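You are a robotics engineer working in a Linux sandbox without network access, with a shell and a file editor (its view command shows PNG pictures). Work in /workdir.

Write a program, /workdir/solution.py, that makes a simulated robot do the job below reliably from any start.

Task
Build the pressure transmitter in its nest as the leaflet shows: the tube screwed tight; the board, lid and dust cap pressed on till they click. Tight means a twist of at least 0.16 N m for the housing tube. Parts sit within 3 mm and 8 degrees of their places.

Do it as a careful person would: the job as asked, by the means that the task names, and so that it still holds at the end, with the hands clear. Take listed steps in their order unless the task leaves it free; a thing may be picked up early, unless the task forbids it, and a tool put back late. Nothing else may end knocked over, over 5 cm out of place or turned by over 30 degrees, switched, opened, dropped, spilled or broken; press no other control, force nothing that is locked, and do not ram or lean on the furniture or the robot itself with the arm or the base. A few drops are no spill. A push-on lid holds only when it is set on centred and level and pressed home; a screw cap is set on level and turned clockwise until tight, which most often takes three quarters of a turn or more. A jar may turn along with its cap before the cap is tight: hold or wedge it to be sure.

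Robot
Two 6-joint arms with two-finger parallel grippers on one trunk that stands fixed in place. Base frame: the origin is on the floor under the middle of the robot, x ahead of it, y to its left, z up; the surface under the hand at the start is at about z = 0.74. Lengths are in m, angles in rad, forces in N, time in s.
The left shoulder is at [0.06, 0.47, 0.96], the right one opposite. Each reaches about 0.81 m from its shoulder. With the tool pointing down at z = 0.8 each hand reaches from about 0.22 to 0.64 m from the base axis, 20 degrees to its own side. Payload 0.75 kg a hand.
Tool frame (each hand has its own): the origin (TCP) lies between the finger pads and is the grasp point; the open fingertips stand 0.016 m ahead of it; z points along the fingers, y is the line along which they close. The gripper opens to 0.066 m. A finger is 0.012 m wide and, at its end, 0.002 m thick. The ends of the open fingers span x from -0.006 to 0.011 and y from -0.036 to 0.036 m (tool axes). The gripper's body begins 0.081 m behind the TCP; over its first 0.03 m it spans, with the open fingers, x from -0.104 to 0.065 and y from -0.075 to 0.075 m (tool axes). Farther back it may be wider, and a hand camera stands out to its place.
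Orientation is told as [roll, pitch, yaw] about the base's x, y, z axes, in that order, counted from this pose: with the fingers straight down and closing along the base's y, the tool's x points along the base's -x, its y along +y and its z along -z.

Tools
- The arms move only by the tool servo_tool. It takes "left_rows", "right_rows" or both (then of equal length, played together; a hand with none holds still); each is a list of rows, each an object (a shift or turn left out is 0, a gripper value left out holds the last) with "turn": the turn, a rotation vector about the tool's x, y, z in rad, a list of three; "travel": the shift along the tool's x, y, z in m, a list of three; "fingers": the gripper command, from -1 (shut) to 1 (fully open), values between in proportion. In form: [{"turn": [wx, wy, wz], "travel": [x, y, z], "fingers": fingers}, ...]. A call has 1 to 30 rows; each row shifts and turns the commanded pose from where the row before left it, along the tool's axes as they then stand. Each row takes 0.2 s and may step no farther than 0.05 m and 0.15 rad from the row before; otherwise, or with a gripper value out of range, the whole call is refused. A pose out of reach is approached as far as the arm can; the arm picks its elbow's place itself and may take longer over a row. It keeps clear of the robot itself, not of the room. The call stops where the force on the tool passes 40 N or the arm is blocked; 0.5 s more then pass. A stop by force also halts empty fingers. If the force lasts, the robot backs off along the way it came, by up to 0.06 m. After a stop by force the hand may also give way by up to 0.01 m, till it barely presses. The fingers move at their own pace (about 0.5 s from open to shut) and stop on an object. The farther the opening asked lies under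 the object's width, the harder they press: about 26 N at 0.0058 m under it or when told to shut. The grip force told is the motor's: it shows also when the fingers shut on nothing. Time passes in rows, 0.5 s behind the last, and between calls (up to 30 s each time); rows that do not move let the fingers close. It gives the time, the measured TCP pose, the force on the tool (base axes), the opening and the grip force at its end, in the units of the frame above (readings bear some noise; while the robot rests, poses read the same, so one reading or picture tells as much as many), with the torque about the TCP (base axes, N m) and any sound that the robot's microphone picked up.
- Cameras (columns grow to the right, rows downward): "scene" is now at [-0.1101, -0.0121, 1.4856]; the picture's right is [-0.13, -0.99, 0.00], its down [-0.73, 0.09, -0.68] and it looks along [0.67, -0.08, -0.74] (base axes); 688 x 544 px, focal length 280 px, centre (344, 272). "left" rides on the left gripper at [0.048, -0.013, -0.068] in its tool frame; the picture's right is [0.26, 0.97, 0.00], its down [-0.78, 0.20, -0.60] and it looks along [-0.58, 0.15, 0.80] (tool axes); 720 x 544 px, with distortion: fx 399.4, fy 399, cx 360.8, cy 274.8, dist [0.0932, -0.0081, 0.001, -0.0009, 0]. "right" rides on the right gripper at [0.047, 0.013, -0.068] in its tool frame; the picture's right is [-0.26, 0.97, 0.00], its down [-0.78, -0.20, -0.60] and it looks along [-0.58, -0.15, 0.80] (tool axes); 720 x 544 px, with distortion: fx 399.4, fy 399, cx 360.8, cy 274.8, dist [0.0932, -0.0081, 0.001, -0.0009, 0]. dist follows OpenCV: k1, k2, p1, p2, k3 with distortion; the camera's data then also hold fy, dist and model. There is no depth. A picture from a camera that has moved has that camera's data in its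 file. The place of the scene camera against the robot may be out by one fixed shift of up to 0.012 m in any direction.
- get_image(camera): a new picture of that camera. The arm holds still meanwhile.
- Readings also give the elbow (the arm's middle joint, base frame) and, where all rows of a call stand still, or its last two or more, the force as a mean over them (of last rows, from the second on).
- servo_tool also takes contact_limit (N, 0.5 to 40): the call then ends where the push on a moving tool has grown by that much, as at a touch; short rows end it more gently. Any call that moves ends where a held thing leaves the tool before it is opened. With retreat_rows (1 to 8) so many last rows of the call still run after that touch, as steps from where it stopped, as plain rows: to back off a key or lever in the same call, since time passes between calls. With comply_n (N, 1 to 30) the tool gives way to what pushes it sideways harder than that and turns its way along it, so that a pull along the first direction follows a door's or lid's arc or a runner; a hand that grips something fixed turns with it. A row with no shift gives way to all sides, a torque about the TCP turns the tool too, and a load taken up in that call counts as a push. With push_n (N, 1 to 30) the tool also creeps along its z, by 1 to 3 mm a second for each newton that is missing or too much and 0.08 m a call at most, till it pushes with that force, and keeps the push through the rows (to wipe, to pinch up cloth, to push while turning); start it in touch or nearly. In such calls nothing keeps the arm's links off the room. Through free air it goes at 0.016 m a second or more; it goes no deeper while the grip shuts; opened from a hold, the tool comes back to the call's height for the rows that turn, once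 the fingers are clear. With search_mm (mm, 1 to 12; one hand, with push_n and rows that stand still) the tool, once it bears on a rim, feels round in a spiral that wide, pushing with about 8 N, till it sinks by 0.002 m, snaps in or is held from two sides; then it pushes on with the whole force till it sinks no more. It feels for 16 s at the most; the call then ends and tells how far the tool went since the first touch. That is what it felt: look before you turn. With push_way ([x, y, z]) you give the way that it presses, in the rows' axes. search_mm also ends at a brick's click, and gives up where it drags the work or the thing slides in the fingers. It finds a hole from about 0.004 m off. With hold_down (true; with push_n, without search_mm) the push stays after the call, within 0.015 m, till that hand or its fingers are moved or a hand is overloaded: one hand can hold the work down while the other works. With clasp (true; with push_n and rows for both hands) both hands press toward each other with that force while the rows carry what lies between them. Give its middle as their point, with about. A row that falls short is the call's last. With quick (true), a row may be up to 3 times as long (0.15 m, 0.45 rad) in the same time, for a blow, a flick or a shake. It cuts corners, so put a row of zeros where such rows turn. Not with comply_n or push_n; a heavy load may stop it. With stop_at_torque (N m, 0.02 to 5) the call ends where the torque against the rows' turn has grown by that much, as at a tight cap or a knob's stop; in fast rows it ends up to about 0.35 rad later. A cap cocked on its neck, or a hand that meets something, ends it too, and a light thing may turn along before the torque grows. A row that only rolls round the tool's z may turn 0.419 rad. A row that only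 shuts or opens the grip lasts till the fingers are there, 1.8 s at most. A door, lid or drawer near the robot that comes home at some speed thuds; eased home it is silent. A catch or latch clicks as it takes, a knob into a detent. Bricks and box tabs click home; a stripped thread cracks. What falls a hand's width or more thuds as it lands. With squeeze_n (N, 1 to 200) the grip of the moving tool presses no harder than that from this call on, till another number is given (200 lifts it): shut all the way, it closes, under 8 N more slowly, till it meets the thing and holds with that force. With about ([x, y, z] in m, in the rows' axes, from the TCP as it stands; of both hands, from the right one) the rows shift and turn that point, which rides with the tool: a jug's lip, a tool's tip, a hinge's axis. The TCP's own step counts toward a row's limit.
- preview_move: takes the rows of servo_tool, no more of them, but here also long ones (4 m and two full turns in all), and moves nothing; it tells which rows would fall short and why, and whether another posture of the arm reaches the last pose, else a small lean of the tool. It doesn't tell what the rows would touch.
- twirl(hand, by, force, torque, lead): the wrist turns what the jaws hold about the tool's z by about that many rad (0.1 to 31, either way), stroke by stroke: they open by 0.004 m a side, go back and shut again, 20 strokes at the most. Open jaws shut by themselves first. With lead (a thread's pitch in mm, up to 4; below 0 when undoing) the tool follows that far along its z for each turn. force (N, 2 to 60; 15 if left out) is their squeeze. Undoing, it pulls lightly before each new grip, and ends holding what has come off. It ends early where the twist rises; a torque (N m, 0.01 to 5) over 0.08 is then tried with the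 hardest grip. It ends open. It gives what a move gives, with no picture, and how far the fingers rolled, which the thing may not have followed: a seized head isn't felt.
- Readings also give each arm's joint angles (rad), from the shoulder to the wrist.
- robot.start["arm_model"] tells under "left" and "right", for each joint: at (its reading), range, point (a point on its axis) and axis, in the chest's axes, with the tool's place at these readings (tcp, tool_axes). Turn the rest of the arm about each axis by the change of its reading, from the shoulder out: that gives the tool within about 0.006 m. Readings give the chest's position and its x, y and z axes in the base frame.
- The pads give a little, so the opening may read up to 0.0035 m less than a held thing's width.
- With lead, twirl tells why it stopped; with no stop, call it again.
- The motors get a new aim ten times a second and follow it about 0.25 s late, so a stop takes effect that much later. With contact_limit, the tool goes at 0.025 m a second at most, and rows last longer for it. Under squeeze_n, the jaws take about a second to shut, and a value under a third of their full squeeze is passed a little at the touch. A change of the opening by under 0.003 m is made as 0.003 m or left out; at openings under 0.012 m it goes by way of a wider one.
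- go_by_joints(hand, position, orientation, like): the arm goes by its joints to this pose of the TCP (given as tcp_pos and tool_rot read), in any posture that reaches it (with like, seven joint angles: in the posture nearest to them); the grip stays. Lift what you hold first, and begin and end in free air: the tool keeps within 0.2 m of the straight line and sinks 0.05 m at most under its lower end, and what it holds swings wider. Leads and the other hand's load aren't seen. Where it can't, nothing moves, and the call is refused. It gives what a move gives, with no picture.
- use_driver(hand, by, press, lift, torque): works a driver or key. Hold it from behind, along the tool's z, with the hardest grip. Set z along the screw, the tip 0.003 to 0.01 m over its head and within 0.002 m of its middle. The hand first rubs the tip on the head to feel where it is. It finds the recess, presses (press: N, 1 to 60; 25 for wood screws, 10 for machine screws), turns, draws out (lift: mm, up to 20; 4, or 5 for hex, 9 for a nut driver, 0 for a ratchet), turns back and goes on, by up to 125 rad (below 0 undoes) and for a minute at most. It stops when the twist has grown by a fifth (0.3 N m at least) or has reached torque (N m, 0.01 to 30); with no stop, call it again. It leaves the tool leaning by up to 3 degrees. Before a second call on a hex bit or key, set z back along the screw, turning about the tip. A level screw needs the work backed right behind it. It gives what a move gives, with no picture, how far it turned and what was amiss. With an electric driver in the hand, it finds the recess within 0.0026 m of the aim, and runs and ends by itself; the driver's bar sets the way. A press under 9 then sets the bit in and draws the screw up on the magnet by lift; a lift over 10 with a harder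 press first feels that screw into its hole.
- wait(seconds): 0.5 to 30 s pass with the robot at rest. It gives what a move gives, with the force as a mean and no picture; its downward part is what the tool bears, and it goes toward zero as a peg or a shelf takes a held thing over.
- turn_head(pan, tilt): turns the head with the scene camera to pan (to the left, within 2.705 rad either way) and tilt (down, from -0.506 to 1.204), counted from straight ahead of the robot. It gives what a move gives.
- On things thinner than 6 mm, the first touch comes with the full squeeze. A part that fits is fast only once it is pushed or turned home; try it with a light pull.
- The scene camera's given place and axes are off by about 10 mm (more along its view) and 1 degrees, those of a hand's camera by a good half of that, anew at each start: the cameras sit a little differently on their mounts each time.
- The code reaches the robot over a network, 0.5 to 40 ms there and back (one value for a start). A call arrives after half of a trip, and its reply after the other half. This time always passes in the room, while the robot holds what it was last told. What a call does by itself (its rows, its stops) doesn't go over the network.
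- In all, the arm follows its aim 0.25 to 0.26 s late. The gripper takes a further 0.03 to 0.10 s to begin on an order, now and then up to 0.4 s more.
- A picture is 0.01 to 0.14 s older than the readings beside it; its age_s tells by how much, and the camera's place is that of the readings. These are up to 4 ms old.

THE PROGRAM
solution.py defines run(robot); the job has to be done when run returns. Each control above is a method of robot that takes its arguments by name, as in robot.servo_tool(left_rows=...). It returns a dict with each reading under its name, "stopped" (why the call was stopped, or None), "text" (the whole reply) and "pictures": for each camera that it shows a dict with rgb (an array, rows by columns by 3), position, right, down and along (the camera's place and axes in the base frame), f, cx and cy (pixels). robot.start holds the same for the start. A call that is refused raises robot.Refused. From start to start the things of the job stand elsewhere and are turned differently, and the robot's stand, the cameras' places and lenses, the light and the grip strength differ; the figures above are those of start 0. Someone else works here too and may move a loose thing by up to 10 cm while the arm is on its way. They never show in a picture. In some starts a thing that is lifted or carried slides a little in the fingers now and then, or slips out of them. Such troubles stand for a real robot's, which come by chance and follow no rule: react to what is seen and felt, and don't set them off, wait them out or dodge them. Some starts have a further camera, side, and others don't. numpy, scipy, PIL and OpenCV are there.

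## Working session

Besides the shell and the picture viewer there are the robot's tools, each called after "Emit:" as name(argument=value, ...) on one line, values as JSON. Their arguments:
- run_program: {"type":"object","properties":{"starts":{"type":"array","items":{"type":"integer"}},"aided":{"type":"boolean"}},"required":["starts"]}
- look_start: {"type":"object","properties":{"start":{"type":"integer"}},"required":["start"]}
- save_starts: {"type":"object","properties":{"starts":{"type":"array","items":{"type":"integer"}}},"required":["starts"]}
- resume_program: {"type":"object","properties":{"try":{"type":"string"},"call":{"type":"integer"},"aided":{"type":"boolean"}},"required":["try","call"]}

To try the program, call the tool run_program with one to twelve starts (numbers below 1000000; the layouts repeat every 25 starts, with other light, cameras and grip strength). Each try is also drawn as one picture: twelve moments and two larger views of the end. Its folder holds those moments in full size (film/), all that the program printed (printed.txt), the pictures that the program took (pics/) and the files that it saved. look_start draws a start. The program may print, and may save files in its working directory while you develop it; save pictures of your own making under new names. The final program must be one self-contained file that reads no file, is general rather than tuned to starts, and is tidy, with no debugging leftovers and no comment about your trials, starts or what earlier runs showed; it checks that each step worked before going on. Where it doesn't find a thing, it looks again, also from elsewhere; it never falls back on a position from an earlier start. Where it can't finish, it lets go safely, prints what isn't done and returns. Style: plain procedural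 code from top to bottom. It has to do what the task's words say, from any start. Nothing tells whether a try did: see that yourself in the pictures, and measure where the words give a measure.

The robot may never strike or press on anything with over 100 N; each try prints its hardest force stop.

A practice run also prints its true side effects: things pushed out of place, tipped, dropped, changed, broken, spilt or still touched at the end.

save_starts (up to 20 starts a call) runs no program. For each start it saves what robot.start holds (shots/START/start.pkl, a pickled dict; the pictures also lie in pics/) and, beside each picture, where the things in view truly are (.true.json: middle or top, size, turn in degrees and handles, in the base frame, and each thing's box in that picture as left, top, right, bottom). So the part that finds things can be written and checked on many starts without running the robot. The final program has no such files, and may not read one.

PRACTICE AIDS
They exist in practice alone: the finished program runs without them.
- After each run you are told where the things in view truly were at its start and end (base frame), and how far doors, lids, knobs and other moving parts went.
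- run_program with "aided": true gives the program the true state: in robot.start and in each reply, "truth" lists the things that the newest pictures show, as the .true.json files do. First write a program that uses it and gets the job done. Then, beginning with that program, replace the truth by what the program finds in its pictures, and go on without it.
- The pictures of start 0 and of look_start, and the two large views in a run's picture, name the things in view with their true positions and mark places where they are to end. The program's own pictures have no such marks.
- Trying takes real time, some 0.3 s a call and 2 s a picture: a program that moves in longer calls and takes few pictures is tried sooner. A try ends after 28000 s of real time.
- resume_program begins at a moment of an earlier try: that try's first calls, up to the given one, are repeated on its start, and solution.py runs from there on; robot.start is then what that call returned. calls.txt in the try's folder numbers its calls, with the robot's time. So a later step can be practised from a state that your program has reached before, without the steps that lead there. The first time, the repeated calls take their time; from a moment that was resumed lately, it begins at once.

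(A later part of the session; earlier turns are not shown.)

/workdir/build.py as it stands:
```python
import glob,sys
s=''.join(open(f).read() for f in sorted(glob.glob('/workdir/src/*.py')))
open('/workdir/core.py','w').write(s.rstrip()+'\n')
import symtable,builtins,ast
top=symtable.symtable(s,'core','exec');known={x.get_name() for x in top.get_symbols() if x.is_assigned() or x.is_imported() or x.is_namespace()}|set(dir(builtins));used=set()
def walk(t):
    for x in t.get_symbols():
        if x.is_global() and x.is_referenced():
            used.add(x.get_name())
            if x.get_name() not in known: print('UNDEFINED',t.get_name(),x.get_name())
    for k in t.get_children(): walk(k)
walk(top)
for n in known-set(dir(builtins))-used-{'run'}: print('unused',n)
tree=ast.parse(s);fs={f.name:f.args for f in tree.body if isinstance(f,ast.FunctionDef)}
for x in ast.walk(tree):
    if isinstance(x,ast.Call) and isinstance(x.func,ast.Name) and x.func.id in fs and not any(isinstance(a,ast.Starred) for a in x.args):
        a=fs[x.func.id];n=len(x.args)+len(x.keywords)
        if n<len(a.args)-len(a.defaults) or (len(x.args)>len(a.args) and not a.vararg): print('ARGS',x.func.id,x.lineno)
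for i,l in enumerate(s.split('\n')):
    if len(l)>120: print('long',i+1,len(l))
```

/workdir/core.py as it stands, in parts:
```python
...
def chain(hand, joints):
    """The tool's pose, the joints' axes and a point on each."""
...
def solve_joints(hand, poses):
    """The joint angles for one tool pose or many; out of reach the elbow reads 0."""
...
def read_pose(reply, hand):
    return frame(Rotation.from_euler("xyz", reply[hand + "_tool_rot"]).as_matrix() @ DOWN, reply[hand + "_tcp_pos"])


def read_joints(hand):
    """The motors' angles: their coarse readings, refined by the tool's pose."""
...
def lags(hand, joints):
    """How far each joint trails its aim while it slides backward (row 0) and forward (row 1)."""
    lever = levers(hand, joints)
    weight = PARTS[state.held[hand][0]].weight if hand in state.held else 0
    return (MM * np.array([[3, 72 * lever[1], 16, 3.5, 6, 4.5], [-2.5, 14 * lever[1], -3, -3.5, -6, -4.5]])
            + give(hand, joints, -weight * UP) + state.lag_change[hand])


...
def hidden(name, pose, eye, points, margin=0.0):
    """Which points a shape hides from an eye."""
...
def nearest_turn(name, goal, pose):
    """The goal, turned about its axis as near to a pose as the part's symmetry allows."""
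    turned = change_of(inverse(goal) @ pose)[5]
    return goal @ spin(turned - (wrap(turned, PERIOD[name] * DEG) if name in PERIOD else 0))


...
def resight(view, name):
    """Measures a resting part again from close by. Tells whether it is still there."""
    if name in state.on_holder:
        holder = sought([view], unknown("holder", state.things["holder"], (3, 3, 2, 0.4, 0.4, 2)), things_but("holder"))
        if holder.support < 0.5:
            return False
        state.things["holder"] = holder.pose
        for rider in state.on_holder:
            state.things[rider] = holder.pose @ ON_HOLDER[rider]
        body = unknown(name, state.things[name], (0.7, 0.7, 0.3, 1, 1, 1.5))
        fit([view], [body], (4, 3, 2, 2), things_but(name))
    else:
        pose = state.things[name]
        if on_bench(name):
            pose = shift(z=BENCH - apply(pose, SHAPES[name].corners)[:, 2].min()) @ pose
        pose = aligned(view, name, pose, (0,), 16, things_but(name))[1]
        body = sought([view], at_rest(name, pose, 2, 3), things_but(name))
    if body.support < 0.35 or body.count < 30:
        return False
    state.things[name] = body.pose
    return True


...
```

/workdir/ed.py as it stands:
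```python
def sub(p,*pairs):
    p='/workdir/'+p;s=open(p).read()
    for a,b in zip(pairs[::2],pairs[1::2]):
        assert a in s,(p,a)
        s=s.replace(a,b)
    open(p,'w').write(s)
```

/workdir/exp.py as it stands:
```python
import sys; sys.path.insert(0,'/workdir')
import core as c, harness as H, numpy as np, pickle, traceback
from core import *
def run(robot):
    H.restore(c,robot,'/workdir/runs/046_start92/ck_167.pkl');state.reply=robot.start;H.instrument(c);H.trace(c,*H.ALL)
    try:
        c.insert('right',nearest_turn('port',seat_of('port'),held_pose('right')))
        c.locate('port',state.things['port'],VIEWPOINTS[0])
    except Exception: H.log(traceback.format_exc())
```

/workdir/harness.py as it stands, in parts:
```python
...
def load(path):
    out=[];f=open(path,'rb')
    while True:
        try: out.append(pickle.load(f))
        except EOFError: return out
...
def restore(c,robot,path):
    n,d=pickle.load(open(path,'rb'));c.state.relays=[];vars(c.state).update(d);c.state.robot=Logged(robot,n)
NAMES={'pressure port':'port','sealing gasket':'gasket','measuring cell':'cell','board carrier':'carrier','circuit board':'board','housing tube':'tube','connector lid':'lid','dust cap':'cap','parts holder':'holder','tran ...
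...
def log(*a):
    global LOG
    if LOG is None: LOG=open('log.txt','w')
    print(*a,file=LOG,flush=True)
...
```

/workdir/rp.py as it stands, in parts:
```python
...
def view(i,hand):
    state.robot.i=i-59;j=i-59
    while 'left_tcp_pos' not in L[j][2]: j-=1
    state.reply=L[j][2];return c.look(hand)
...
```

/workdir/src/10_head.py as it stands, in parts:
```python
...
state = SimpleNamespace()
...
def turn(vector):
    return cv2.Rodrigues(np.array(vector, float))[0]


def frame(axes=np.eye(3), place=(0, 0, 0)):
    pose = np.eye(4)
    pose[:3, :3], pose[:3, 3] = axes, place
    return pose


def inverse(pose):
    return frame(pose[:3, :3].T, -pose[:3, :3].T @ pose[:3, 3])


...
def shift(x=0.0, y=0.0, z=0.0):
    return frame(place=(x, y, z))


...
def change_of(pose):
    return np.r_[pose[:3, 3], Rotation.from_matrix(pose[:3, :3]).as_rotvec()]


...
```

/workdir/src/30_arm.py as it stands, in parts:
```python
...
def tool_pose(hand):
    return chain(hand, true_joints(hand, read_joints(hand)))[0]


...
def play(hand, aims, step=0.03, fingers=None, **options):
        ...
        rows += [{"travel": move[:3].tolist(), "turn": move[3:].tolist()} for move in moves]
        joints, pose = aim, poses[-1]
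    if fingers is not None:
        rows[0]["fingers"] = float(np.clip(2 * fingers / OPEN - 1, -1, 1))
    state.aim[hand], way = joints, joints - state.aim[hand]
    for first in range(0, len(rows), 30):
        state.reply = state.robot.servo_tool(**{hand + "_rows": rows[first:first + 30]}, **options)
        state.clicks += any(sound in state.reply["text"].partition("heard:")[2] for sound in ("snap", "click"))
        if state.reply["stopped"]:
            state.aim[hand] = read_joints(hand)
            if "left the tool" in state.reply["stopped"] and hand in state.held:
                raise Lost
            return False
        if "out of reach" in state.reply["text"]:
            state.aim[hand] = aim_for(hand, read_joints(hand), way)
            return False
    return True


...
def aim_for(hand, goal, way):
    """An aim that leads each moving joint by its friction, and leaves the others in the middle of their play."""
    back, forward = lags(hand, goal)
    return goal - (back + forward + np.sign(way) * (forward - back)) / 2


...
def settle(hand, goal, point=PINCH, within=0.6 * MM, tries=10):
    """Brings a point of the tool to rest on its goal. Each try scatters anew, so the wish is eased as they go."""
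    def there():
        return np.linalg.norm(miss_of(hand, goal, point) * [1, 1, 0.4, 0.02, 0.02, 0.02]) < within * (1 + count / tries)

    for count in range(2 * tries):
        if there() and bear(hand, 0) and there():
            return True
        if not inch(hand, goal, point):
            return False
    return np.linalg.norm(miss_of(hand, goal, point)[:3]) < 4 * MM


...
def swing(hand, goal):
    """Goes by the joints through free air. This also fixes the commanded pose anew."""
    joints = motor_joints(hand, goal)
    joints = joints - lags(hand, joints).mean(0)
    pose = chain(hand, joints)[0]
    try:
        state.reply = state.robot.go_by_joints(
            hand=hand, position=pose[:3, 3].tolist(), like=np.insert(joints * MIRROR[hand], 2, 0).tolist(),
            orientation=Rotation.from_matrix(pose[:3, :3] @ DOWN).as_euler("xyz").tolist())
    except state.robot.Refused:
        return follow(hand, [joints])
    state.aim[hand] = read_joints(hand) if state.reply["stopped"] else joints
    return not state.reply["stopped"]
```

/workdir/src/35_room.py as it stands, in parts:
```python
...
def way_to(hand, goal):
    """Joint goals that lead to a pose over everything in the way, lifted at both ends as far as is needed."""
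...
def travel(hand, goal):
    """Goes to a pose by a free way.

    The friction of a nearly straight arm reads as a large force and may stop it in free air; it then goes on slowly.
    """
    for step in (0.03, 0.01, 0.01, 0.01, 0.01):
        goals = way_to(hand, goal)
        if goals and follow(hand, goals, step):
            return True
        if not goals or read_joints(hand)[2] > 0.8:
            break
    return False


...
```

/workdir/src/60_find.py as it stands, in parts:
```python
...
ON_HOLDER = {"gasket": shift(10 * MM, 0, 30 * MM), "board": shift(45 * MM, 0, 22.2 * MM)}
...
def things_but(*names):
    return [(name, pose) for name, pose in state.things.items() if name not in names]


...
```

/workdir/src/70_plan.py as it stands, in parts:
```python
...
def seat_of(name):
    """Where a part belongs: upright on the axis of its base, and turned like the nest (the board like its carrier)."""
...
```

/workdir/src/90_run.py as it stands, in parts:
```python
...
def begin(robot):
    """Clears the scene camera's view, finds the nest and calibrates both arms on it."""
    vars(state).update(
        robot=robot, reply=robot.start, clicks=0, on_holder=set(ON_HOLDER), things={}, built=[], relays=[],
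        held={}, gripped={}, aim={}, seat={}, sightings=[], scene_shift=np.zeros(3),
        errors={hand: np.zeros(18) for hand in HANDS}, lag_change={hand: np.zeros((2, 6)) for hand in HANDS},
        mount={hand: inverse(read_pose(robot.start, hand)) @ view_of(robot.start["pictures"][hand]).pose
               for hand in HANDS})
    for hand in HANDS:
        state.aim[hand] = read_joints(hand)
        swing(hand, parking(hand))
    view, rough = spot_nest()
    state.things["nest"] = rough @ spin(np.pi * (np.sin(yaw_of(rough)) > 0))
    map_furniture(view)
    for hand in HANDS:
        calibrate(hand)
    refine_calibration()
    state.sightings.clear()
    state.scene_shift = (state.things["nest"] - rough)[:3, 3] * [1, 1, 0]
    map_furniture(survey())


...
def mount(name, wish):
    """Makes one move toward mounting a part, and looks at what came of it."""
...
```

```bash
cd /workdir && python3 - <<'E'
import harness as H, numpy as np, core as c, pickle
np.set_printoptions(precision=1,suppress=True,linewidth=200)
L=H.load('runs/047_start92/replies.pkl')
print(L[1][2]['stopped']); print(L[1][2]['text'].split('stops so far')[1])
n,d=pickle.load(open('runs/046_start92/ck_167.pkl','rb'));vars(c.state).update(d)
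c.state.reply=L[0][2]
print('aim-read at ck',(c.state.aim['right']-c.read_joints('right'))*1000, 'lags',c.lags('right',c.read_joints('right'))*1000)
# track the commanded pose from the stop on
c.state.reply=L[1][2]
j=c.read_joints('right');pose=c.chain('right',j)[0]
for i in range(2,30):
    nm,k,r=L[i]
    if 'right_rows' not in k: continue
    for row in k['right_rows']:
        pose=pose@c.frame(c.turn(row['turn']),row['travel'])
    c.state.reply=r
    aim=c.solve_joints('right',pose)
    print(i+167,'read-aim',(c.read_joints('right')-aim)*1000,'pos',(c.read_pose(r,'right')[:3,3]-pose[:3,3])*1000)
E
```

```text
stopped in row 3 (right hand): the force on the tool passed its limit at 40 N (the readings are from after the stop); the commanded pose is now the measured one
: 1, the hardest at 40 N
stopped in row 3 (right hand): the force on the tool passed its limit at 40 N (the readings are from after the stop); the commanded pose is now the measured one
aim-read at ck [ -0.3 -53.8 -16.   -0.8  -1.7   2. ] lags [[ 2.8 57.3 23.9  2.2 16.9  4.6]
 [-2.3 13.9 -7.4 -0.6  0.9 -2.4]]
169 read-aim [ -1.5  19.3  13.8   6.9 -13.1   6.5] pos [ -1.8  -1.6 -15.3]
170 read-aim [ -0.7 -10.1   3.3   5.5 -11.    3.8] pos [1.3 2.  5.4]
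174 read-aim [ -1.5  -7.8  18.5   9.3 -16.5  -6.3] pos [-1.3 -0.6 -0.7]
175 read-aim [ -0.1  -0.    7.5   9.4 -10.7   2.1] pos [-1.2  0.9 -1.9]
176 read-aim [  0.3  -3.3  10.    8.8 -15.7   3.3] pos [-0.8  1.5 -0.6]
177 read-aim [ 0.7 -5.5  8.1 10.3 -9.5  1.1] pos [-1.5  1.5  1. ]
178 read-aim [ 0.5 -7.1  7.4 12.7 -9.4  0.9] pos [-1.4  2.   2.2]
179 read-aim [ -0.3  -8.1  13.4  14.7 -16.6  -0.6] pos [-1.4  1.7  1.1]
180 read-aim [ -0.2 -11.2   7.9  14.2  -9.   -0.7] pos [-1.1  2.   4.3]
181 read-aim [  0.8 -10.4  13.3   7.  -15.    3.1] pos [-1.1  1.2  2.4]
182 read-aim [  0.2 -13.5  25.3   6.4 -18.1  -2.9] pos [-2.4 -1.   0.4]
183 read-aim [  0.6 -13.7  12.   10.5 -17.6   1.1] pos [-0.4  2.5  4.8]
184 read-aim [ -0.2 -11.8  11.2  11.1 -19.    1. ] pos [0.1 2.4 4.1]
185 read-aim [  0.7 -12.3   8.3  10.  -18.5   0.1] pos [0.4 3.3 5.2]
186 read-aim [  0.3 -15.4  13.1   8.6 -17.5   1.3] pos [-0.1  2.1  5.5]
187 read-aim [  0.2 -10.2  16.6   8.2 -11.3  -2.9] pos [-2.1 -0.1  1.1]
188 read-aim [  0.4 -14.4  11.6   9.7 -16.8  -0.6] pos [-0.1  2.4  5.3]
189 read-aim [  0.6 -12.3  10.4   9.1  -8.3  -2.3] pos [-1.2  1.3  4.2]
190 read-aim [  0.2  -9.6   9.9  13.8 -22.5   1.4] pos [0.2 3.5 3.5]
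191 read-aim [  0.3  -8.6  10.1   7.4 -19.6   3.3] pos [0.3 2.2 2.6]
192 read-aim [  0.   23.3  10.1   9.1 -10.2  -1. ] pos [ -3.9  -2.  -16.2]
193 read-aim [  0.1 -14.3  21.1  10.8 -16.5  -1.8] pos [-2.2  0.2  2.3]
194 read-aim [ -0.6  -8.    6.3  13.3 -10.7  -2.4] pos [-0.4  2.1  3.1]
```

```bash
cd /workdir && cat ck.py; sed -n 150,175p runs/046_start92/calls.txt; grep -n "^16[0-9] \|^15[0-9] " runs/046_start92/log.txt | cut -c1-220
```

```text
"""ck.py run tag call : replays from a checkpoint up to a call and saves the state there."""
import sys,importlib.util,os,pickle
os.environ['OPENBLAS_NUM_THREADS']='1'
run,tag,N=sys.argv[1],sys.argv[2],int(sys.argv[3])
spec=importlib.util.spec_from_file_location('c',f'runs/{run}/core_used.py');c=importlib.util.module_from_spec(spec);spec.loader.exec_module(c)
n,d=pickle.load(open(f'runs/{run}/ck_{tag}.pkl','rb'));vars(c.state).update(d)
class Stream:
    class Refused(Exception): pass
    def __init__(s,p,n):
        s.f=open(p,'rb');s.start=pickle.load(s.f)[2];s.n=n
        for _ in range(n): pickle.load(s.f)
    def __getattr__(s,name):
        def call(**kw):
            k,_,r=pickle.load(s.f);s.n+=1
            if k!=name: raise SystemExit(f'differs {s.n}')
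            if s.n==N:
                if name!='get_image': c.state.reply=r
                pickle.dump((N,{k:v for k,v in vars(c.state).items() if k!='robot'}),open(f'runs/{run}/ck_{N}.pkl','wb'));raise SystemExit('saved')
            return r
        return call
c.state.robot=Stream(f'runs/{run}/replies.pkl',n)
for i in range(len(c.state.built)+len(c.state.relays),40):
    if c.missing(): c.mount(c.missing()[0],c.VIEWPOINTS[i%3])
150 251.3 s servo_tool
151 252.2 s servo_tool
152 253.2 s servo_tool
153 254.1 s servo_tool
154 255.0 s servo_tool
155 256.0 s servo_tool
156 257.1 s servo_tool
157 258.1 s servo_tool
158 259.2 s servo_tool
159 260.1 s servo_tool
160 261.1 s servo_tool
161 262.0 s servo_tool
162 263.1 s servo_tool
163 264.1 s servo_tool
164 265.0 s servo_tool
165 265.9 s servo_tool
166 267.4 s servo_tool
167 269.9 s servo_tool
168 271.1 s servo_tool
169 272.5 s servo_tool
170 274.0 s servo_tool
171 275.6 s servo_tool
172 276.3 s servo_tool
173 279.4 s servo_tool
174 285.8 s servo_tool
175 286.6 s go_by_joints
90:150 inch right True [-1.2 -2.1 -3.8 -5.2  4.8 -1.2] z770.1 push 0 F[10.9, 18.8, -3.1] w52.0
91:151 inch right True [-0.8 -1.  -2.2 -4.4  6.6 -2.3] z768.6 push 0 F[12.3, 21.9, -4.4] w52.0
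92:152 inch right True [ 1.2  0.9  2.1  3.7 -3.  -1.6] z764.3 push 0 F[-5.7, -9.4, 2.6] w52.0
93:153 inch right True [-0.5 -1.6 -2.8 -4.4  3.3 -1.6] z769.2 push 0 F[-5.0, -7.8, -2.3] w52.0
94:154 inch right True [ 0.7  2.   9.4  5.6  1.  -2.4] z757.0 push 0 F[3.5, 6.5, -4.3] w52.0
95:155 inch right True [ -1.   -1.8  -5.1 -10.    7.6  -2. ] z771.5 push 0 F[4.3, 9.0, -5.2] w52.0
96:156 inch right True [ 1.1  1.2  0.9  1.6 -1.8 -1.4] z765.5 push 0 F[2.1, 2.4, 1.9] w52.0
97:157 inch right True [ 0.5 -0.3 -0.5  3.4 -2.7 -1.1] z766.9 push 0 F[-8.8, -17.5, 1.7] w52.0
98:158 bear right True (0,) z[358.88  91.27 762.14] F[8.3, 16.1, -3.4] twist 0.00 w52.0
99:159 inch right True [ 0.1  0.2 -3.5  6.9 -2.4 -1. ] z769.9 push 0 F[-0.9, -0.3, -5.7] w52.0
100:160 inch right True [-0.8 -1.8 -4.8 -5.3  3.7 -1.4] z771.2 push 0 F[8.9, 18.4, -3.3] w52.0
101:161 inch right True [-0.2 -0.5  2.4 -2.9  3.6 -2.1] z764.0 push 0 F[1.8, 1.8, -0.8] w52.0
102:162 bear right True (0,) z[360.11  93.67 767.74] F[-6.8, -10.2, 0.1] twist -0.01 w52.0
103:163 inch right True [-0.7  1.4  1.   6.9  4.8 -2.6] z765.4 push 0 F[2.6, 3.1, 3.3] w52.0
104:164 inch right True [-0.5 -1.5  2.6 -7.8  4.8 -2. ] z763.8 push 0 F[8.7, 18.6, -4.0] w52.0
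105:165 inch right True [ 0.7  0.5  3.   0.5 -1.3 -1.1] z763.4 push 0 F[0.2, 0.3, -4.7] w52.0
106:165 settle right True 22 calls [ 0.7  0.5  3.   0.5 -1.3 -1.1]
107:166 set_fingers right True -> 40.7 24.9N
108:167 pick right  
109:168 play right False stopped in row 3 (right hand): the force on the tool passed its limit at 40 N (the readings are from after the
110:168 travel right False 
111:168 insert right RAISED Stuck('there is no free way for the port') w40.7
112:169 play right False stopped in row 4 (right hand): the force on the tool passed its limit at 40 N (the readings are from after the
113:169 travel right False 
114:169 set_down right RAISED Stuck('there is no free way for the port') w40.7
```

```bash
cd /workdir && cat ed.py && python3 - <<'E'
from ed import sub
sub('src/30_arm.py','''        if state.reply["stopped"]:
            state.aim[hand] = read_joints(hand)
            if "left the tool" in state.reply["stopped"] and hand in state.held:
                raise Lost
            return False
        if "out of reach" in state.reply["text"]:
            state.aim[hand] = aim_for(hand, read_joints(hand), way)
            return False
    return True
''','''        if state.reply["stopped"] or "out of reach" in state.reply["text"]:
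            state.aim[hand] = aim_for(hand, read_joints(hand), way * (not state.reply["stopped"]))
            state.adrift.add(hand)
            if "left the tool" in state.reply["text"] and hand in state.held:
                raise Lost
            return False
    return True
''')
E
grep -n "left the tool" -r runs/*/log.txt | head -5; python3 - <<'E'
import harness as H,glob
for p in sorted(glob.glob('/workdir/runs/04[36]*/log.txt')):
    for l in open(p):
        if ' play ' in l: print(p.split('/')[3],l.strip()[:150])
E
```

```text
def sub(p,*pairs):
    p='/workdir/'+p;s=open(p).read()
    for a,b in zip(pairs[::2],pairs[1::2]):
        assert a in s,(p,a)
        s=s.replace(a,b)
    open(p,'w').write(s)
043_start19 613 play right False stopped in row 22 (right hand): the torque grew by the amount asked; the commanded pose is now the measured on
043_start23 684 play left False stopped in row 3 (left hand): the torque grew by the amount asked; the commanded pose is now the measured one
043_start24 561 play left False stopped in row 22 (left hand): the torque grew by the amount asked; the commanded pose is now the measured one
043_start69 714 play right False stopped in row 24 (right hand): the torque grew by the amount asked; the commanded pose is now the measured on
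043_start71 627 play left False stopped in row 19 (left hand): the torque grew by the amount asked; the commanded pose is now the measured one
046_start18 549 play right False stopped in row 3 (right hand): the torque grew by the amount asked; the commanded pose is now the measured one
046_start69 684 play right False stopped in row 22 (right hand): the torque grew by the amount asked; the commanded pose is now the measured on
046_start75 597 play left False stopped in row 3 (left hand): the torque grew by the amount asked; the commanded pose is now the measured one
046_start76 534 play left False stopped in row 5 (left hand): the torque grew by the amount asked; the commanded pose is now the measured one
046_start77 547 play left False stopped in row 5 (left hand): the torque grew by the amount asked; the commanded pose is now the measured one
046_start78 546 play right False stopped in row 26 (right hand): the torque grew by the amount asked; the commanded pose is now the measured on
046_start79 613 play left False stopped in row 12 (left hand): the torque grew by the amount asked; the commanded pose is now the measured one
046_start82 185 play left RAISED Lost() w0.0
046_start82 791 play right False stopped in row 12 (right hand): the torque grew by the amount asked; the commanded pose is now the measured on
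046_start91 478 play right False stopped in row 24 (right hand): the torque grew by the amount asked; the commanded pose is now the measured on
046_start92 168 play right False stopped in row 3 (right hand): the force on the tool passed its limit at 40 N (the readings are from after the
046_start92 169 play right False stopped in row 4 (right hand): the force on the tool passed its limit at 40 N (the readings are from after the
046_start92 170 play right False stopped in row 4 (right hand): the force on the tool passed its limit at 40 N (the readings are from after the
046_start92 171 play right False stopped in row 4 (right hand): the force on the tool passed its limit at 40 N (the readings are from after the
```

```bash
cd /workdir && python3 - <<'E'
from ed import sub
sub('src/30_arm.py','''        if state.reply["stopped"] or "out of reach" in state.reply["text"]:
            state.aim[hand] = aim_for(hand, read_joints(hand), way * (not state.reply["stopped"]))
            state.adrift.add(hand)
            if "left the tool" in state.reply["text"] and hand in state.held:
                raise Lost
            return False
    return True
''','''        stopped = state.reply["stopped"]
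        if stopped or "out of reach" in state.reply["text"]:
            state.aim[hand] = read_joints(hand) if stopped else aim_for(hand, read_joints(hand), way)
            state.adrift.add(hand)
            if stopped and "left the tool" in stopped and hand in state.held:
                raise Lost
            return False
    return True
''',
'''    for count in range(2 * tries):
        if there()''','''    anchor(hand)
    for count in range(2 * tries):
        if there()''',
'''    state.aim[hand] = read_joints(hand) if state.reply["stopped"] else joints
    return not state.reply["stopped"]
''','''    if state.reply["stopped"]:
        state.aim[hand] = read_joints(hand)
        state.adrift.add(hand)
        return False
    state.aim[hand] = joints
    state.adrift.discard(hand)
    return True


def anchor(hand):
    """After a stop the commanded pose is known only roughly; it is fixed anew where the tool is."""
    if hand in state.adrift:
        swing(hand, tool_pose(hand))
''')
sub('src/35_room.py','''        goals = way_to(hand, goal)
        if goals and''','''        anchor(hand)
        goals = way_to(hand, goal)
        if goals and''')
sub('src/90_run.py','held={}, gripped={}, aim={}, seat={}, sightings=[], scene_shift=np.zeros(3),','held={}, gripped={}, aim={}, adrift=set(), seat={}, sightings=[], scene_shift=np.zeros(3),')
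sub('harness.py','c.state.relays=[];','c.state.relays=[];c.state.adrift=set();')
E
python3 build.py; cat src/10_head.py; cp exp.py solution.py
```

```text
long 853 122
long 1130 124
long 1280 122
long 1700 121
long 1849 121
"""Builds the pressure transmitter in its nest.

The arms are first calibrated on the nest, which is screwed to the bench. Each part is then found, gripped,
measured in the fingers by both hand cameras, set on the stack and checked there. Poses are 4x4 matrices in the
base frame, in metres; shapes are given in millimetres.
"""
import contextlib
import functools
import itertools
from types import SimpleNamespace

import cv2
import numpy as np
from scipy.optimize import least_squares
from scipy.spatial import ConvexHull
from scipy.spatial.transform import Rotation

MM = 0.001
DEG = np.pi / 180
BENCH = 0.74
HANDS = ("left", "right")
OTHER = {"left": "right", "right": "left"}
SIDE = {"left": 1, "right": -1}
UP = np.array([0.0, 0.0, 1.0])

state = SimpleNamespace()


class Stuck(Exception):
    """The job cannot go on."""


class Lost(Exception):
    """The part in work is not where it was thought to be, or cannot be brought where it should go."""


# ---------------------------------------------------------------- poses

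def turn(vector):
    return cv2.Rodrigues(np.array(vector, float))[0]


def frame(axes=np.eye(3), place=(0, 0, 0)):
    pose = np.eye(4)
    pose[:3, :3], pose[:3, 3] = axes, place
    return pose


def inverse(pose):
    return frame(pose[:3, :3].T, -pose[:3, :3].T @ pose[:3, 3])


def apply(pose, points):
    return np.asarray(points) @ pose[:3, :3].T + pose[:3, 3]


def shift(x=0.0, y=0.0, z=0.0):
    return frame(place=(x, y, z))


def spin(angle):
    return frame(turn([0, 0, angle]))


def nudge(change):
    """The pose of a shift and a rotation vector."""
    return frame(turn(change[3:6]), change[:3])


def change_of(pose):
    return np.r_[pose[:3, 3], Rotation.from_matrix(pose[:3, :3]).as_rotvec()]


def blend(start, end, share):
    rotation = change_of(inverse(start) @ end)[3:]
    return frame(start[:3, :3] @ turn(rotation * share), start[:3, 3] + share * (end[:3, 3] - start[:3, 3]))


def yaw_of(pose):
    return np.arctan2(pose[1, 0], pose[0, 0])


def wrap(angle, period=2 * np.pi):
    return (angle + period / 2) % period - period / 2


def lean_of(pose):
    return np.arccos(np.clip(pose[2, 2], -1, 1))


def about(point, pose):
    """A motion that is made about a point instead of the origin."""
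    return shift(*point) @ pose @ shift(*-point)
```

Emit:
resume_program(try="046_start92", call=167, aided=true)

```text
start 92: the program ran to its end; ended at 322 s after 42 calls; force stops 1, the hardest at 40 N; side effects: none; picture: runs/048_start92/film.png
truly, at the start (base frame, m): pressure port middle [0.361, 0.093, 0.766], turned 148.0 degrees; sealing gasket middle [0.436, 0.138, 0.772], turned -90.0 degrees; measuring cell middle [0.351, -0.153, 0.747], turned -167.0 degrees; board carrier middle [0.371, 0.018, 0.752], turned -91.0 degrees; circuit board middle [0.436, 0.103, 0.781], turned -90.0 degrees; housing tube middle [0.508, -0.144, 0.761], turned -146.0 degrees; connector lid middle [0.467, -0.243, 0.754], turned 19.0 degrees; dust cap middle [0.53, -0.042, 0.748], turned 138.0 degrees; parts holder middle [0.436, 0.148, 0.757], turned -90.0 degrees; transmitter leaflet middle [0.704, -0.1, 0.873], turned -91.0 degrees
truly, at the end (base frame, m): pressure port middle [0.45, -0.051, 0.777], turned 150.0 degrees; measuring cell middle [0.351, -0.153, 0.747], turned -167.0 degrees; board carrier middle [0.371, 0.018, 0.752], turned -91.0 degrees; circuit board middle [0.436, 0.103, 0.781], turned -90.0 degrees; housing tube middle [0.508, -0.144, 0.761], turned -146.0 degrees; connector lid middle [0.467, -0.243, 0.754], turned 19.0 degrees; dust cap middle [0.345, -0.056, 0.748], turned 156.0 degrees; parts holder middle [0.436, 0.148, 0.757], turned -90.0 degrees; transmitter leaflet middle [0.704, -0.1, 0.873], turned -91.0 degrees
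```

```bash
cd /workdir && awk 'length>120{print FILENAME": "FNR": "$0}' src/*.py; cat src/60_find.py src/70_plan.py
```

```text
src/45_colour.py: 72:     for other, pose in [item for item in state.things.items() if item[0] != name] + [("finger", p) for p in view.fingers]:
src/60_find.py: 77:         return np.any([hidden(other, place, eye, points) for other, place in things_but(name, *ON_HOLDER)], 0).mean() < 0.15
src/70_plan.py: 68:     for azimuth, slant in itertools.product(range(0, 360, {"board": 180, "port": 30}.get(name, 15)), range(-180, 180, 6)):
src/82_insert.py: 143:     miss = change_of(inverse(nearest_turn(name, shift(z=lift) @ seat_of(name), state.things[name])) @ state.things[name])
src/90_run.py: 77:     """Looks at the top of the stack while that is still loose. A part that has left its seat has to be mounted again."""

# ---------------------------------------------------------------- finding the loose things

LOOSE = ("holder", "carrier", "cap", "lid", "cell", "tube", "port")
ON_HOLDER = {"gasket": shift(10 * MM, 0, 30 * MM), "board": shift(45 * MM, 0, 22.2 * MM)}
# The distance, slant and swivel from which a hand looks at a thing.
VIEWPOINTS = ((0.09, 0, 0), (0.09, -10, 40), (0.09, 10, -40))


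def things_but(*names):
    return [(name, pose) for name, pose in state.things.items() if name not in names]


def on_bench(name):
    return apply(state.things[name], SHAPES[name].corners)[:, 2].min() < BENCH + 5 * MM


def at_rest(name, pose, slide, swivel):
    """The unknown pose of a resting thing. It may slide and swivel, and roll about its axis if it leans."""
    axes = frame(turn([0, 0, np.arctan2(pose[1, 2], pose[0, 2])]), middle_of(name, pose))
    rolls, turns = leaning(pose) and name in PERIOD, leaning(pose) or name in PERIOD
    return unknown(name, pose, (slide, slide, 1, swivel if rolls else 0.6, 0.6, swivel if turns else 0.01), axes)


def ring_line(view, pose, height):
    """How clearly a line runs round the tube at a height; where that is hidden, the value of plain steel."""
    angles, eye = np.arange(0, 360, 4) * DEG, view.pose[:3, 3]
    outward = np.c_[np.cos(angles), np.sin(angles), 0 * angles]
    ring = apply(pose, 20.4 * MM * outward + height * UP)
    seen = ((outward @ pose[:3, :3].T) * (eye - ring)).sum(1) > 0.3 * np.linalg.norm(eye - ring, axis=1)
    for name, place in [("finger", finger) for finger in view.fingers] + things_but("tube"):
        seen &= ~hidden(name, place, eye, ring, 3 * MM)
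    seen &= in_picture(view, pixels_of(view, ring))
    if seen.sum() < 8:
        return 0.007
    pixels = pixels_of(view, ring[seen, None] + np.arange(-4, 4.1, 0.4)[:, None] * MM * pose[:3, 2])
    light = np.log(cv2.remap(view.image, pixels.astype(np.float32), None, cv2.INTER_LINEAR).mean(2) + 10)
    return np.abs(light[:, 3:-3] - (light[:, :-6] + light[:, 6:]) / 2).mean(0).max()


def is_real(view, body):
    """Whether enough of a fitted body shows. The tube mirrors the mat, but has to show its collar at the right end."""
    if body.count < 25 or height_at(state.furniture, middle_of(body.name, body.pose)) > 0.12:
        return False
    if body.name == "tube":
        return body.support > 0.42 and ring_line(view, body.pose, 11.7 * MM) > 2 * ring_line(view, body.pose, 68.3 * MM)
    return body.support > 0.55


def recognise(view, name, place, reach=0.045):
    """The fitted body of a thing that rests near a place, or None.

    Streaks of light on the tube look like its edges, so it is also tried to both sides of where it seems to be.
    """
    spotted = spot(view, name, place, np.array([reach, reach]), (1 + (name == "holder")) * MM, RESTS[name])
    guesses, bodies, others = [], [], things_but(name)
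    for score, pose in [pair for pair in spotted if pair[0] > max(0.1, spotted[0][0] - 0.45)]:
        rolls = (-20, 0, 20) if name == "port" and lean_of(pose) > 2 else (0,)
        guesses += [(score, *aligned(view, name, pose @ spin(roll * DEG), (0,), 32, others)) for roll in rolls]
    for score, _, pose in sorted(guesses, key=lambda guess: -guess[1] - 0.1 * guess[0])[:12]:
        turns = (-8, -4, 0, 4, 8) if name in PERIOD or leaning(pose) else (0,)
        pose = aligned(view, name, pose, turns, 12, others)[1]
        for aside in range(-18, 19, 3) if name == "tube" and score > spotted[0][0] - 0.1 else (0,):
            body = at_rest(name, shift(*np.cross(pose[:3, 2], UP) * aside * MM) @ pose, 6, 8)
            fit([view], [body], (5, 4, 3, 2, 2), others)
            if is_real(view, body):
                bodies.append((body.support + 0.2 * score + 0.12 * np.log(body.count), body))
    return max(bodies, key=lambda pair: pair[0], default=(0, None))[1]


def in_sight(hand, name, pose):
    """A test of tool poses: whether the camera would see a thing past the others."""
    points = apply(pose, SHAPES[name].corners[::5])

    def sees(tool):
        eye = (tool @ state.mount[hand])[:3, 3]
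        return np.any([hidden(other, place, eye, points) for other, place in things_but(name, *ON_HOLDER)], 0).mean() < 0.15
    return sees


def nearer_hand(point):
    return min(HANDS, key=lambda hand: np.linalg.norm(point - SHOULDER[hand]) + 9 * (hand in state.held))


def examine(name, rough, wish=VIEWPOINTS[0]):
    """Looks closely at the place where a thing seems to be. If it is there, notes its pose and returns the view."""
    point = middle_of(name, rough)
    hand = nearer_hand(point)
    park(OTHER[hand])
    if not (go_to_see(hand, point, *wish, floor=CLUTTER, sees=in_sight(hand, name, rough))
            or go_to_see(hand, point, *wish, floor=CLUTTER)):
        return None
    view = look(hand)
    riders = [n for n in ON_HOLDER if name == "holder" and n in state.on_holder]
    for rider in riders:
        state.things.pop(rider, None)
    body = recognise(view, name, point)
    if body:
        state.things[name] = body.pose
    for rider in riders if name in state.things else ():
        state.things[rider] = state.things[name] @ ON_HOLDER[rider]
    return body and view


def candidates(view, name):
    """The places at which the scene camera may be seeing a thing, the likeliest first."""
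    found = []
    for score, pose in spot_in_scene(view, name, RESTS[name]):
        if score > 0.2 and all(np.linalg.norm(middle_of(name, pose) - middle_of(name, p)) > 0.04 for p in found):
            found.append(pose)
    return found[:3]


def scan(name, point, wish):
    """Looks over the patch round a point with a hand's camera, and examines what seems to be the thing."""
    hand = nearer_hand(point)
    park(OTHER[hand])
    if not go_to_see(hand, point, 0.2, -10, wish[2], floor=CLUTTER):
        return None
    score, pose = spot(look(hand), name, point, np.array([0.14, 0.14]), 2 * MM, RESTS[name])[0]
    return examine(name, pose, wish) if score > 0.3 else None


def find(name, last=None):
    """Searches for a thing: where the scene camera points, round its last place, then over the bench patch by patch."""
    last = state.things.pop(name, last)
    park(*HANDS)
    places = candidates(survey(), name)
    for wish in VIEWPOINTS:
        for pose in places:
            if view := examine(name, pose, wish):
                return view
        if last is not None and (view := scan(name, middle_of(name, last) * [1, 1, 0] + BENCH * UP, wish)):
            return view
    for x, y in itertools.product((0.55, 0.33), (0.0, 0.2, -0.2, 0.4, -0.4, 0.6, -0.6)):
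        if view := scan(name, np.array([x, y, BENCH]), VIEWPOINTS[0]):
            return view
    raise Stuck(f"the {name} was not found")


def take_stock():
    view = survey()
    for name in LOOSE:
        for pose in candidates(view, name)[:1]:
            state.things[name] = pose
    for name in sorted(LOOSE, key=lambda n: (n != "holder", -middle_of(n)[1] if n in state.things else 9)):
        if name not in state.things or not examine(name, state.things[name]):
            find(name)


def check_bench():
    """Makes sure by the scene camera that the loose things are still where they were, and follows any that is not."""
    park(*HANDS)
    view = survey()
    for name in [name for name in LOOSE if name not in state.built]:
        lean = min(RESTS[name], key=lambda rest: abs(rest * DEG - lean_of(state.things[name])))
        score = spot(view, name, middle_of(name), np.array([0.018, 0.018]), 3 * MM, [lean])[0][0]
        if score < 0.3 and on_bench(name) and not examine(name, state.things[name]):
            find(name)

# ---------------------------------------------------------------- choosing grips

def part(base, rise, entry, near, height, width, stop=0.0, squeeze=200, weight=0.0, clicks=False):
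    return SimpleNamespace(base=base, rise=rise * MM, entry=entry * MM, near=near * MM, height=height * MM,
                           width=width * MM, stop=stop * MM, squeeze=squeeze, weight=weight, clicks=clicks)


# In the leaflet's order. Each part sits on its base, its foot this much higher (rise), and is clear of the stack when
# lifted by its entry. It is gripped at a height, across a width, and lowered to so far above its seat (stop); the stack
# guides it once it is near that.
PARTS = {
    "port": part("nest", rise=10.5, entry=25, near=5, height=28, width=41, weight=2.5),
    "gasket": part("port", rise=44.1, entry=8, near=2.5, height=2.2, width=22, stop=2, squeeze=3),
    "cell": part("port", rise=48.8, entry=4, near=2, height=5, width=26),
    "carrier": part("cell", rise=7, entry=7, near=3, height=4.5, width=32),
    "board": part("carrier", rise=11, entry=14, near=4.5, height=25, width=1.6, clicks=True),
    "tube": part("port", rise=34.2, entry=71, near=2.5, height=46, width=40, stop=4.5, weight=2.0),
    "lid": part("tube", rise=73.1, entry=7, near=4, height=10.5, width=40, clicks=True),
    "cap": part("lid", rise=17, entry=12, near=4.5, height=6, width=17.5, squeeze=15, clicks=True),
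}
GAP = 11 * MM
GRIP = np.dtype([("tool", float, (4, 4)), ("width", float), ("cost", float)])


def seat_of(name):
    """Where a part belongs: upright on the axis of its base, and turned like the nest (the board like its carrier)."""
    base = state.things[PARTS[name].base]
    yaw = yaw_of(state.things["nest"])
    if name == "board":
        yaw += wrap(yaw_of(base) - yaw, np.pi)
    return shift(*apply(base, [0, 0, PARTS[name].rise])) @ spin(yaw)


def seats_of(name):
    """The seat with each turn about its axis that the part may have."""
    step = 360 if name == "board" else PERIOD.get(name, 15)
    return np.array([seat_of(name) @ spin(angle * DEG) for angle in range(0, 360, step)])


def pinches(name, lying, azimuth, slant):
    """The ways to pinch a part from a direction: a point of the tool, its place on the part, the width and a cost.

    The fingers should reach well round a part that lies, and stay above the foot of one that stands. The flat gasket
    is taken with the lower corner of the fingertips. The carrier can also be taken by its posts.
    """
    height, width, cost = PARTS[name].height, PARTS[name].width, 0
    if name == "gasket":
        corner = PINCH + MM * np.array([np.clip(slant / 4, -5, 5), 0, 1.6])
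        return [(corner, -1.3 * MM * UP, width, 0), (corner, 0 * UP, width, 3)]
    if name == "port" and azimuth % 60 == 0:
        width, cost = 47.4 * MM, 0.7
    ways = []
    for depth, more in ((0.3 * width, 0), (0.15 * width, 3)) if lying else ((0, 0),):
        tips = 5 * MM * abs(np.sin(slant * DEG)) + (1.8 * MM + depth) * np.cos(slant * DEG)
        ways.append((PINCH - depth * UP, max(height, tips + 0.8 * MM) * UP, width, cost + more))
    if name == "carrier" and azimuth % 180 == 90:
        ways.append((PINCH, 18 * MM * UP, 29.4 * MM, 3))
    if name == "carrier" and azimuth % 180 == 0:
        ways += [(PINCH, MM * np.array([x, 0, 18]), 7.9 * MM, 5) for x in (-12.1, 12.1)]
    return ways


@functools.cache
def grips_of(name, lying):
    """The grips in which the fingers can hold a part, with the tool's pose in the part's frame."""
    grips = []
    for azimuth, slant in itertools.product(range(0, 360, {"board": 180, "port": 30}.get(name, 15)), range(-180, 180, 6)):
        for point, place, width, cost in pinches(name, lying, azimuth, slant):
            tool = slanted(azimuth * DEG, slant * DEG, place) @ shift(*-point)
            if apply(inverse(tool), SHAPES[name].corners)[:, 2].min() > -0.058:
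                grips.append((tool, width, cost))
    return np.array(grips, GRIP)


def strain(hand, poses):
    """How awkward tool poses are for an arm; without bounds if it cannot take them."""
    joints = solve_joints(hand, poses) - state.errors[hand][:6]
    spare = np.minimum(joints - LOWEST, HIGHEST - joints)
    slant = np.arccos(np.clip(-poses[..., 2, 2], -1, 1))
    cost = ((slant / 0.5) ** 2 + (joints[..., 3] / 0.9) ** 2 + (joints[..., 5] / 1.5) ** 2
            + (np.maximum(1.2 - joints[..., 2], 0) / 0.35) ** 2 + (np.maximum(0.75 - joints[..., 2], 0) / 0.06) ** 2
            + (np.maximum(0.3 - spare, 0) ** 2).sum(-1) * 20)
    return np.where((spare > 0.04).all(-1) & (slant < 70 * DEG), cost, np.inf)


def grip_costs(hand, name, poses, grips, lift=0.03):
    """What each grip costs on a part in each pose: the arm's strain, there and higher up, and any lack of room."""
    tools = poses[:, None] @ grips["tool"]
    cost = np.where((np.abs(tools[..., 2, 1]) < 0.55) & (tools[..., 2, 2] < 0), (tools[..., 2, 1] / 0.2) ** 2, np.inf)
    able = np.isfinite(cost)
    if able.any():
        cost[able] += (strain(hand, tools[able]) + strain(hand, shift(z=lift) @ tools[able])) / 2
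    widths = np.broadcast_to(grips["width"], cost.shape)
    heights, least = height_map((name, *state.built)), (-0.7 if name == "gasket" else 0.3) * MM
    for width in np.unique(widths[np.isfinite(cost)]):
        able = np.isfinite(cost) & (widths == width)
        fingers = finger_points(width, width + GAP)
        near, far = (headroom(heights, tools[able], fingers, margin) for margin in (2 * MM, 6 * MM))
        body = headroom(height_map((name,)), tools[able], BODY_POINTS, 8 * MM)
        cost[able] += np.where((near > least) & (body > 5 * MM), 0, np.inf) + 1.5 * (far < least - MM)
    return cost


def skewed(name, pose, skew):
    return about(middle_of(name, pose), spin(skew)) @ pose


def plan_move(name, start, goals, lift, onward=0.0, skew=0.0):
    """The cheapest way to take a part from a pose to one of the goals, each of which may have an onward cost.

    With a skew, the fingers come down askew and turn the part by that much as they shut.
    """
    start = skewed(name, start, skew)
    grips, best = grips_of(name, leaning(start)), SimpleNamespace(cost=np.inf)
    for hand in HANDS:
        costs = grips["cost"] + grip_costs(hand, name, start[None], grips)[0]
        able = np.isfinite(costs)
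        if able.any():
            costs = costs[able] + 1.3 * grip_costs(hand, name, goals, grips[able], lift) + np.reshape(onward, (-1, 1))
            goal, grip = np.unravel_index(costs.argmin(), costs.shape)
            if costs[goal, grip] < best.cost:
                best = SimpleNamespace(cost=costs[goal, grip], name=name, hand=hand, grip=grips[able][grip],
                                       goal=goals[goal], skew=skew, relay=False)
    return best


def free_rests(name, lean):
    """Poses of a part on places of the mat with room around them: one in the middle and one on each side."""
    room = cv2.distanceTransform((height_map((name,)) == 0).astype(np.uint8), cv2.DIST_L2, 5) * CELL
    places = np.array(list(itertools.product(np.arange(0.28, 0.5, 0.01), np.arange(-0.4, 0.4, 0.01), [BENCH])))
    room = height_at(room, places) - SHAPES[name].radius
    best = [(np.minimum(room, 0.05) - 0.15 * np.linalg.norm(places - (0.38, y, BENCH), axis=1)).argmax()
            for y in (0, 0.2, -0.2)]
    return np.array([resting(name, lean, yaw * DEG, place) for place in places[best] for yaw in range(0, 360, 30)])


@contextlib.contextmanager
def foreseen(name):
    """For a while, takes the parts before this one to stand in the nest already."""
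    things, built = state.things, state.built
    state.things, state.built = dict(things), list(PARTS)[:list(PARTS).index(name)]
    for earlier in state.built[len(built):]:
        state.things[earlier] = seat_of(earlier)
    yield
    state.things, state.built = things, built


def plan_seating(name, start):
    return plan_move(name, start, seats_of(name), PARTS[name].entry + 0.014)


def plan_relay(name):
    """The best move of a part to a free place on the mat, counting what it will cost to seat it from there.

    A part that has fallen over may have to be laid another way round before it can be stood up, or be let go while
    it still leans a little.
    """
    start, rests = state.things[name], free_rests(name, RESTS[name][0])
    with foreseen(name):
        onward = [min(plan_seating(name, rest).cost, 40) for rest in rests]
    move = plan_move(name, start, rests, 0.03, onward)
    for lean in [30] * (name == "carrier") + RESTS[name][1:]:
        if move.cost > 40 and lean < lean_of(start) / DEG + 10:
            more = free_rests(name, lean)
            onward += [5 + plan_move(name, rest, rests, 0.03, onward).cost for rest in more]
            rests = np.r_[rests, more]
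            move = plan_move(name, start, rests, 0.03, onward)
    for skew in (-20, 20):
        if np.isinf(move.cost) and leaning(start):
            move = plan_move(name, start, rests, 0.03, onward, skew * DEG)
    move.relay = True
    return move


def hemmed_in(name):
    """Whether the stack will have grown in the way of nearly every grip on a part when its turn comes."""
    def count():
        grips = grips_of(name, leaning(state.things[name]))
        return sum((grip_costs(hand, name, state.things[name][None], grips) < 20).sum() for hand in HANDS)

    now = count()
    with foreseen(name):
        return count() < min(8, now / 2)


def plan(name):
    """The next move toward seating a part.

    It goes to its seat or, where that is awkward, to a better place on the mat. Later parts that the stack would hem
    in, and any that leave no room for the fingers, are set aside first.
    """
    later = [other for other in list(PARTS)[list(PARTS).index(name) + 1:]
             if other in LOOSE and state.relays.count(other) < 2]
    for other in later:
        if hemmed_in(other) and np.isfinite((move := plan_relay(other)).cost):
            return move
    move = plan_seating(name, state.things[name])
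    if move.cost > 12 and name != "board" and (relay := plan_relay(name)).cost + 3 < move.cost:
        move = relay
    for other in sorted(later, key=lambda other: np.linalg.norm(middle_of(other) - middle_of(name))):
        if np.isinf(move.cost) and np.linalg.norm(middle_of(other) - middle_of(name)) < 0.12:
            move = plan_relay(other)
    if np.isinf(move.cost):
        raise Stuck(f"no grip was found on the {name}")
    return move
```

```bash
cd /workdir && sed -n 60,80p src/45_colour.py && python3 - <<'E'
from ed import sub
sub('src/45_colour.py','''    for other, pose in [item for item in state.things.items() if item[0] != name] + [("finger", p) for p in view.fingers]:''','''    for other, pose in things_but(name) + [("finger", finger) for finger in view.fingers]:''')
sub('src/60_find.py','''        eye = (tool @ state.mount[hand])[:3, 3]
        return np.any([hidden(other, place, eye, points) for other, place in things_but(name, *ON_HOLDER)], 0).mean() < 0.15
''','''        eye, others = (tool @ state.mount[hand])[:3, 3], things_but(name, *ON_HOLDER)
        return np.any([hidden(other, place, eye, points) for other, place in others], 0).mean() < 0.15
''')
sub('src/70_plan.py','''    grips = []
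    for azimuth, slant in itertools.product(range(0, 360, {"board": 180, "port": 30}.get(name, 15)), range(-180, 180, 6)):''','''    grips, step = [], {"board": 180, "port": 30}.get(name, 15)
    for azimuth, slant in itertools.product(range(0, 360, step), range(-180, 180, 6)):''')
sub('src/82_insert.py','''    miss = change_of(inverse(nearest_turn(name, shift(z=lift) @ seat_of(name), state.things[name])) @ state.things[name])
''','''    pose = state.things[name]
    miss = change_of(inverse(nearest_turn(name, shift(z=lift) @ seat_of(name), pose)) @ pose)
''')
sub('src/90_run.py','''"""Looks at the top of the stack while that is still loose. A part that has left its seat has to be mounted again."""''','''"""Looks at the top of the stack while that is still loose. A part that has left its seat is mounted again."""''')
E
python3 build.py; cp full.py solution.py
```

```text
def spot(view, name, centre, reach, cell, leans, peaks=1):
    """Scores each way that a thing can rest at each place around a centre, by its colour and the mat around it.

    Returns (score, pose) pairs, the best first.
    """
    if not hasattr(view, "masks"):
        view.masks = colour_masks(view)
    height, rim = BENCH + 0.012, 1.8 * SHAPES[name].radius + 10 * MM
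    size, corner = tuple((2 * (np.array(reach) + rim) / cell).astype(int)), centre[:2] - reach - rim
    own = np.max([view.masks[colour] for colour in COLOUR[name].split(" or ")], 0)
    own, mat, seen = from_above(view, [own, view.masks["mat"], getattr(view, "bench", np.ones_like(own))],
                                corner, cell, size, height)
    for other, pose in [item for item in state.things.items() if item[0] != name] + [("finger", p) for p in view.fingers]:
        seen *= 1 - cv2.dilate(shadow(view, other, pose, corner, cell, size, height), disc_of(2 * cell, cell))
    found, side = [], int(2 * rim / cell)
    for lean in leans:
        period = PERIOD.get(name, 0) if lean % 180 == 0 else 360
        for yaw in np.arange(0, period or 1, 15) * DEG:
            pose = resting(name, lean, yaw, centre)
            inside = shadow(view, name, pose, centre[:2] - rim, cell, (side, side), height)
            around = cv2.dilate(inside, disc_of(5 * MM + 2 * cell, cell)) - cv2.dilate(inside, disc_of(cell, cell))
```

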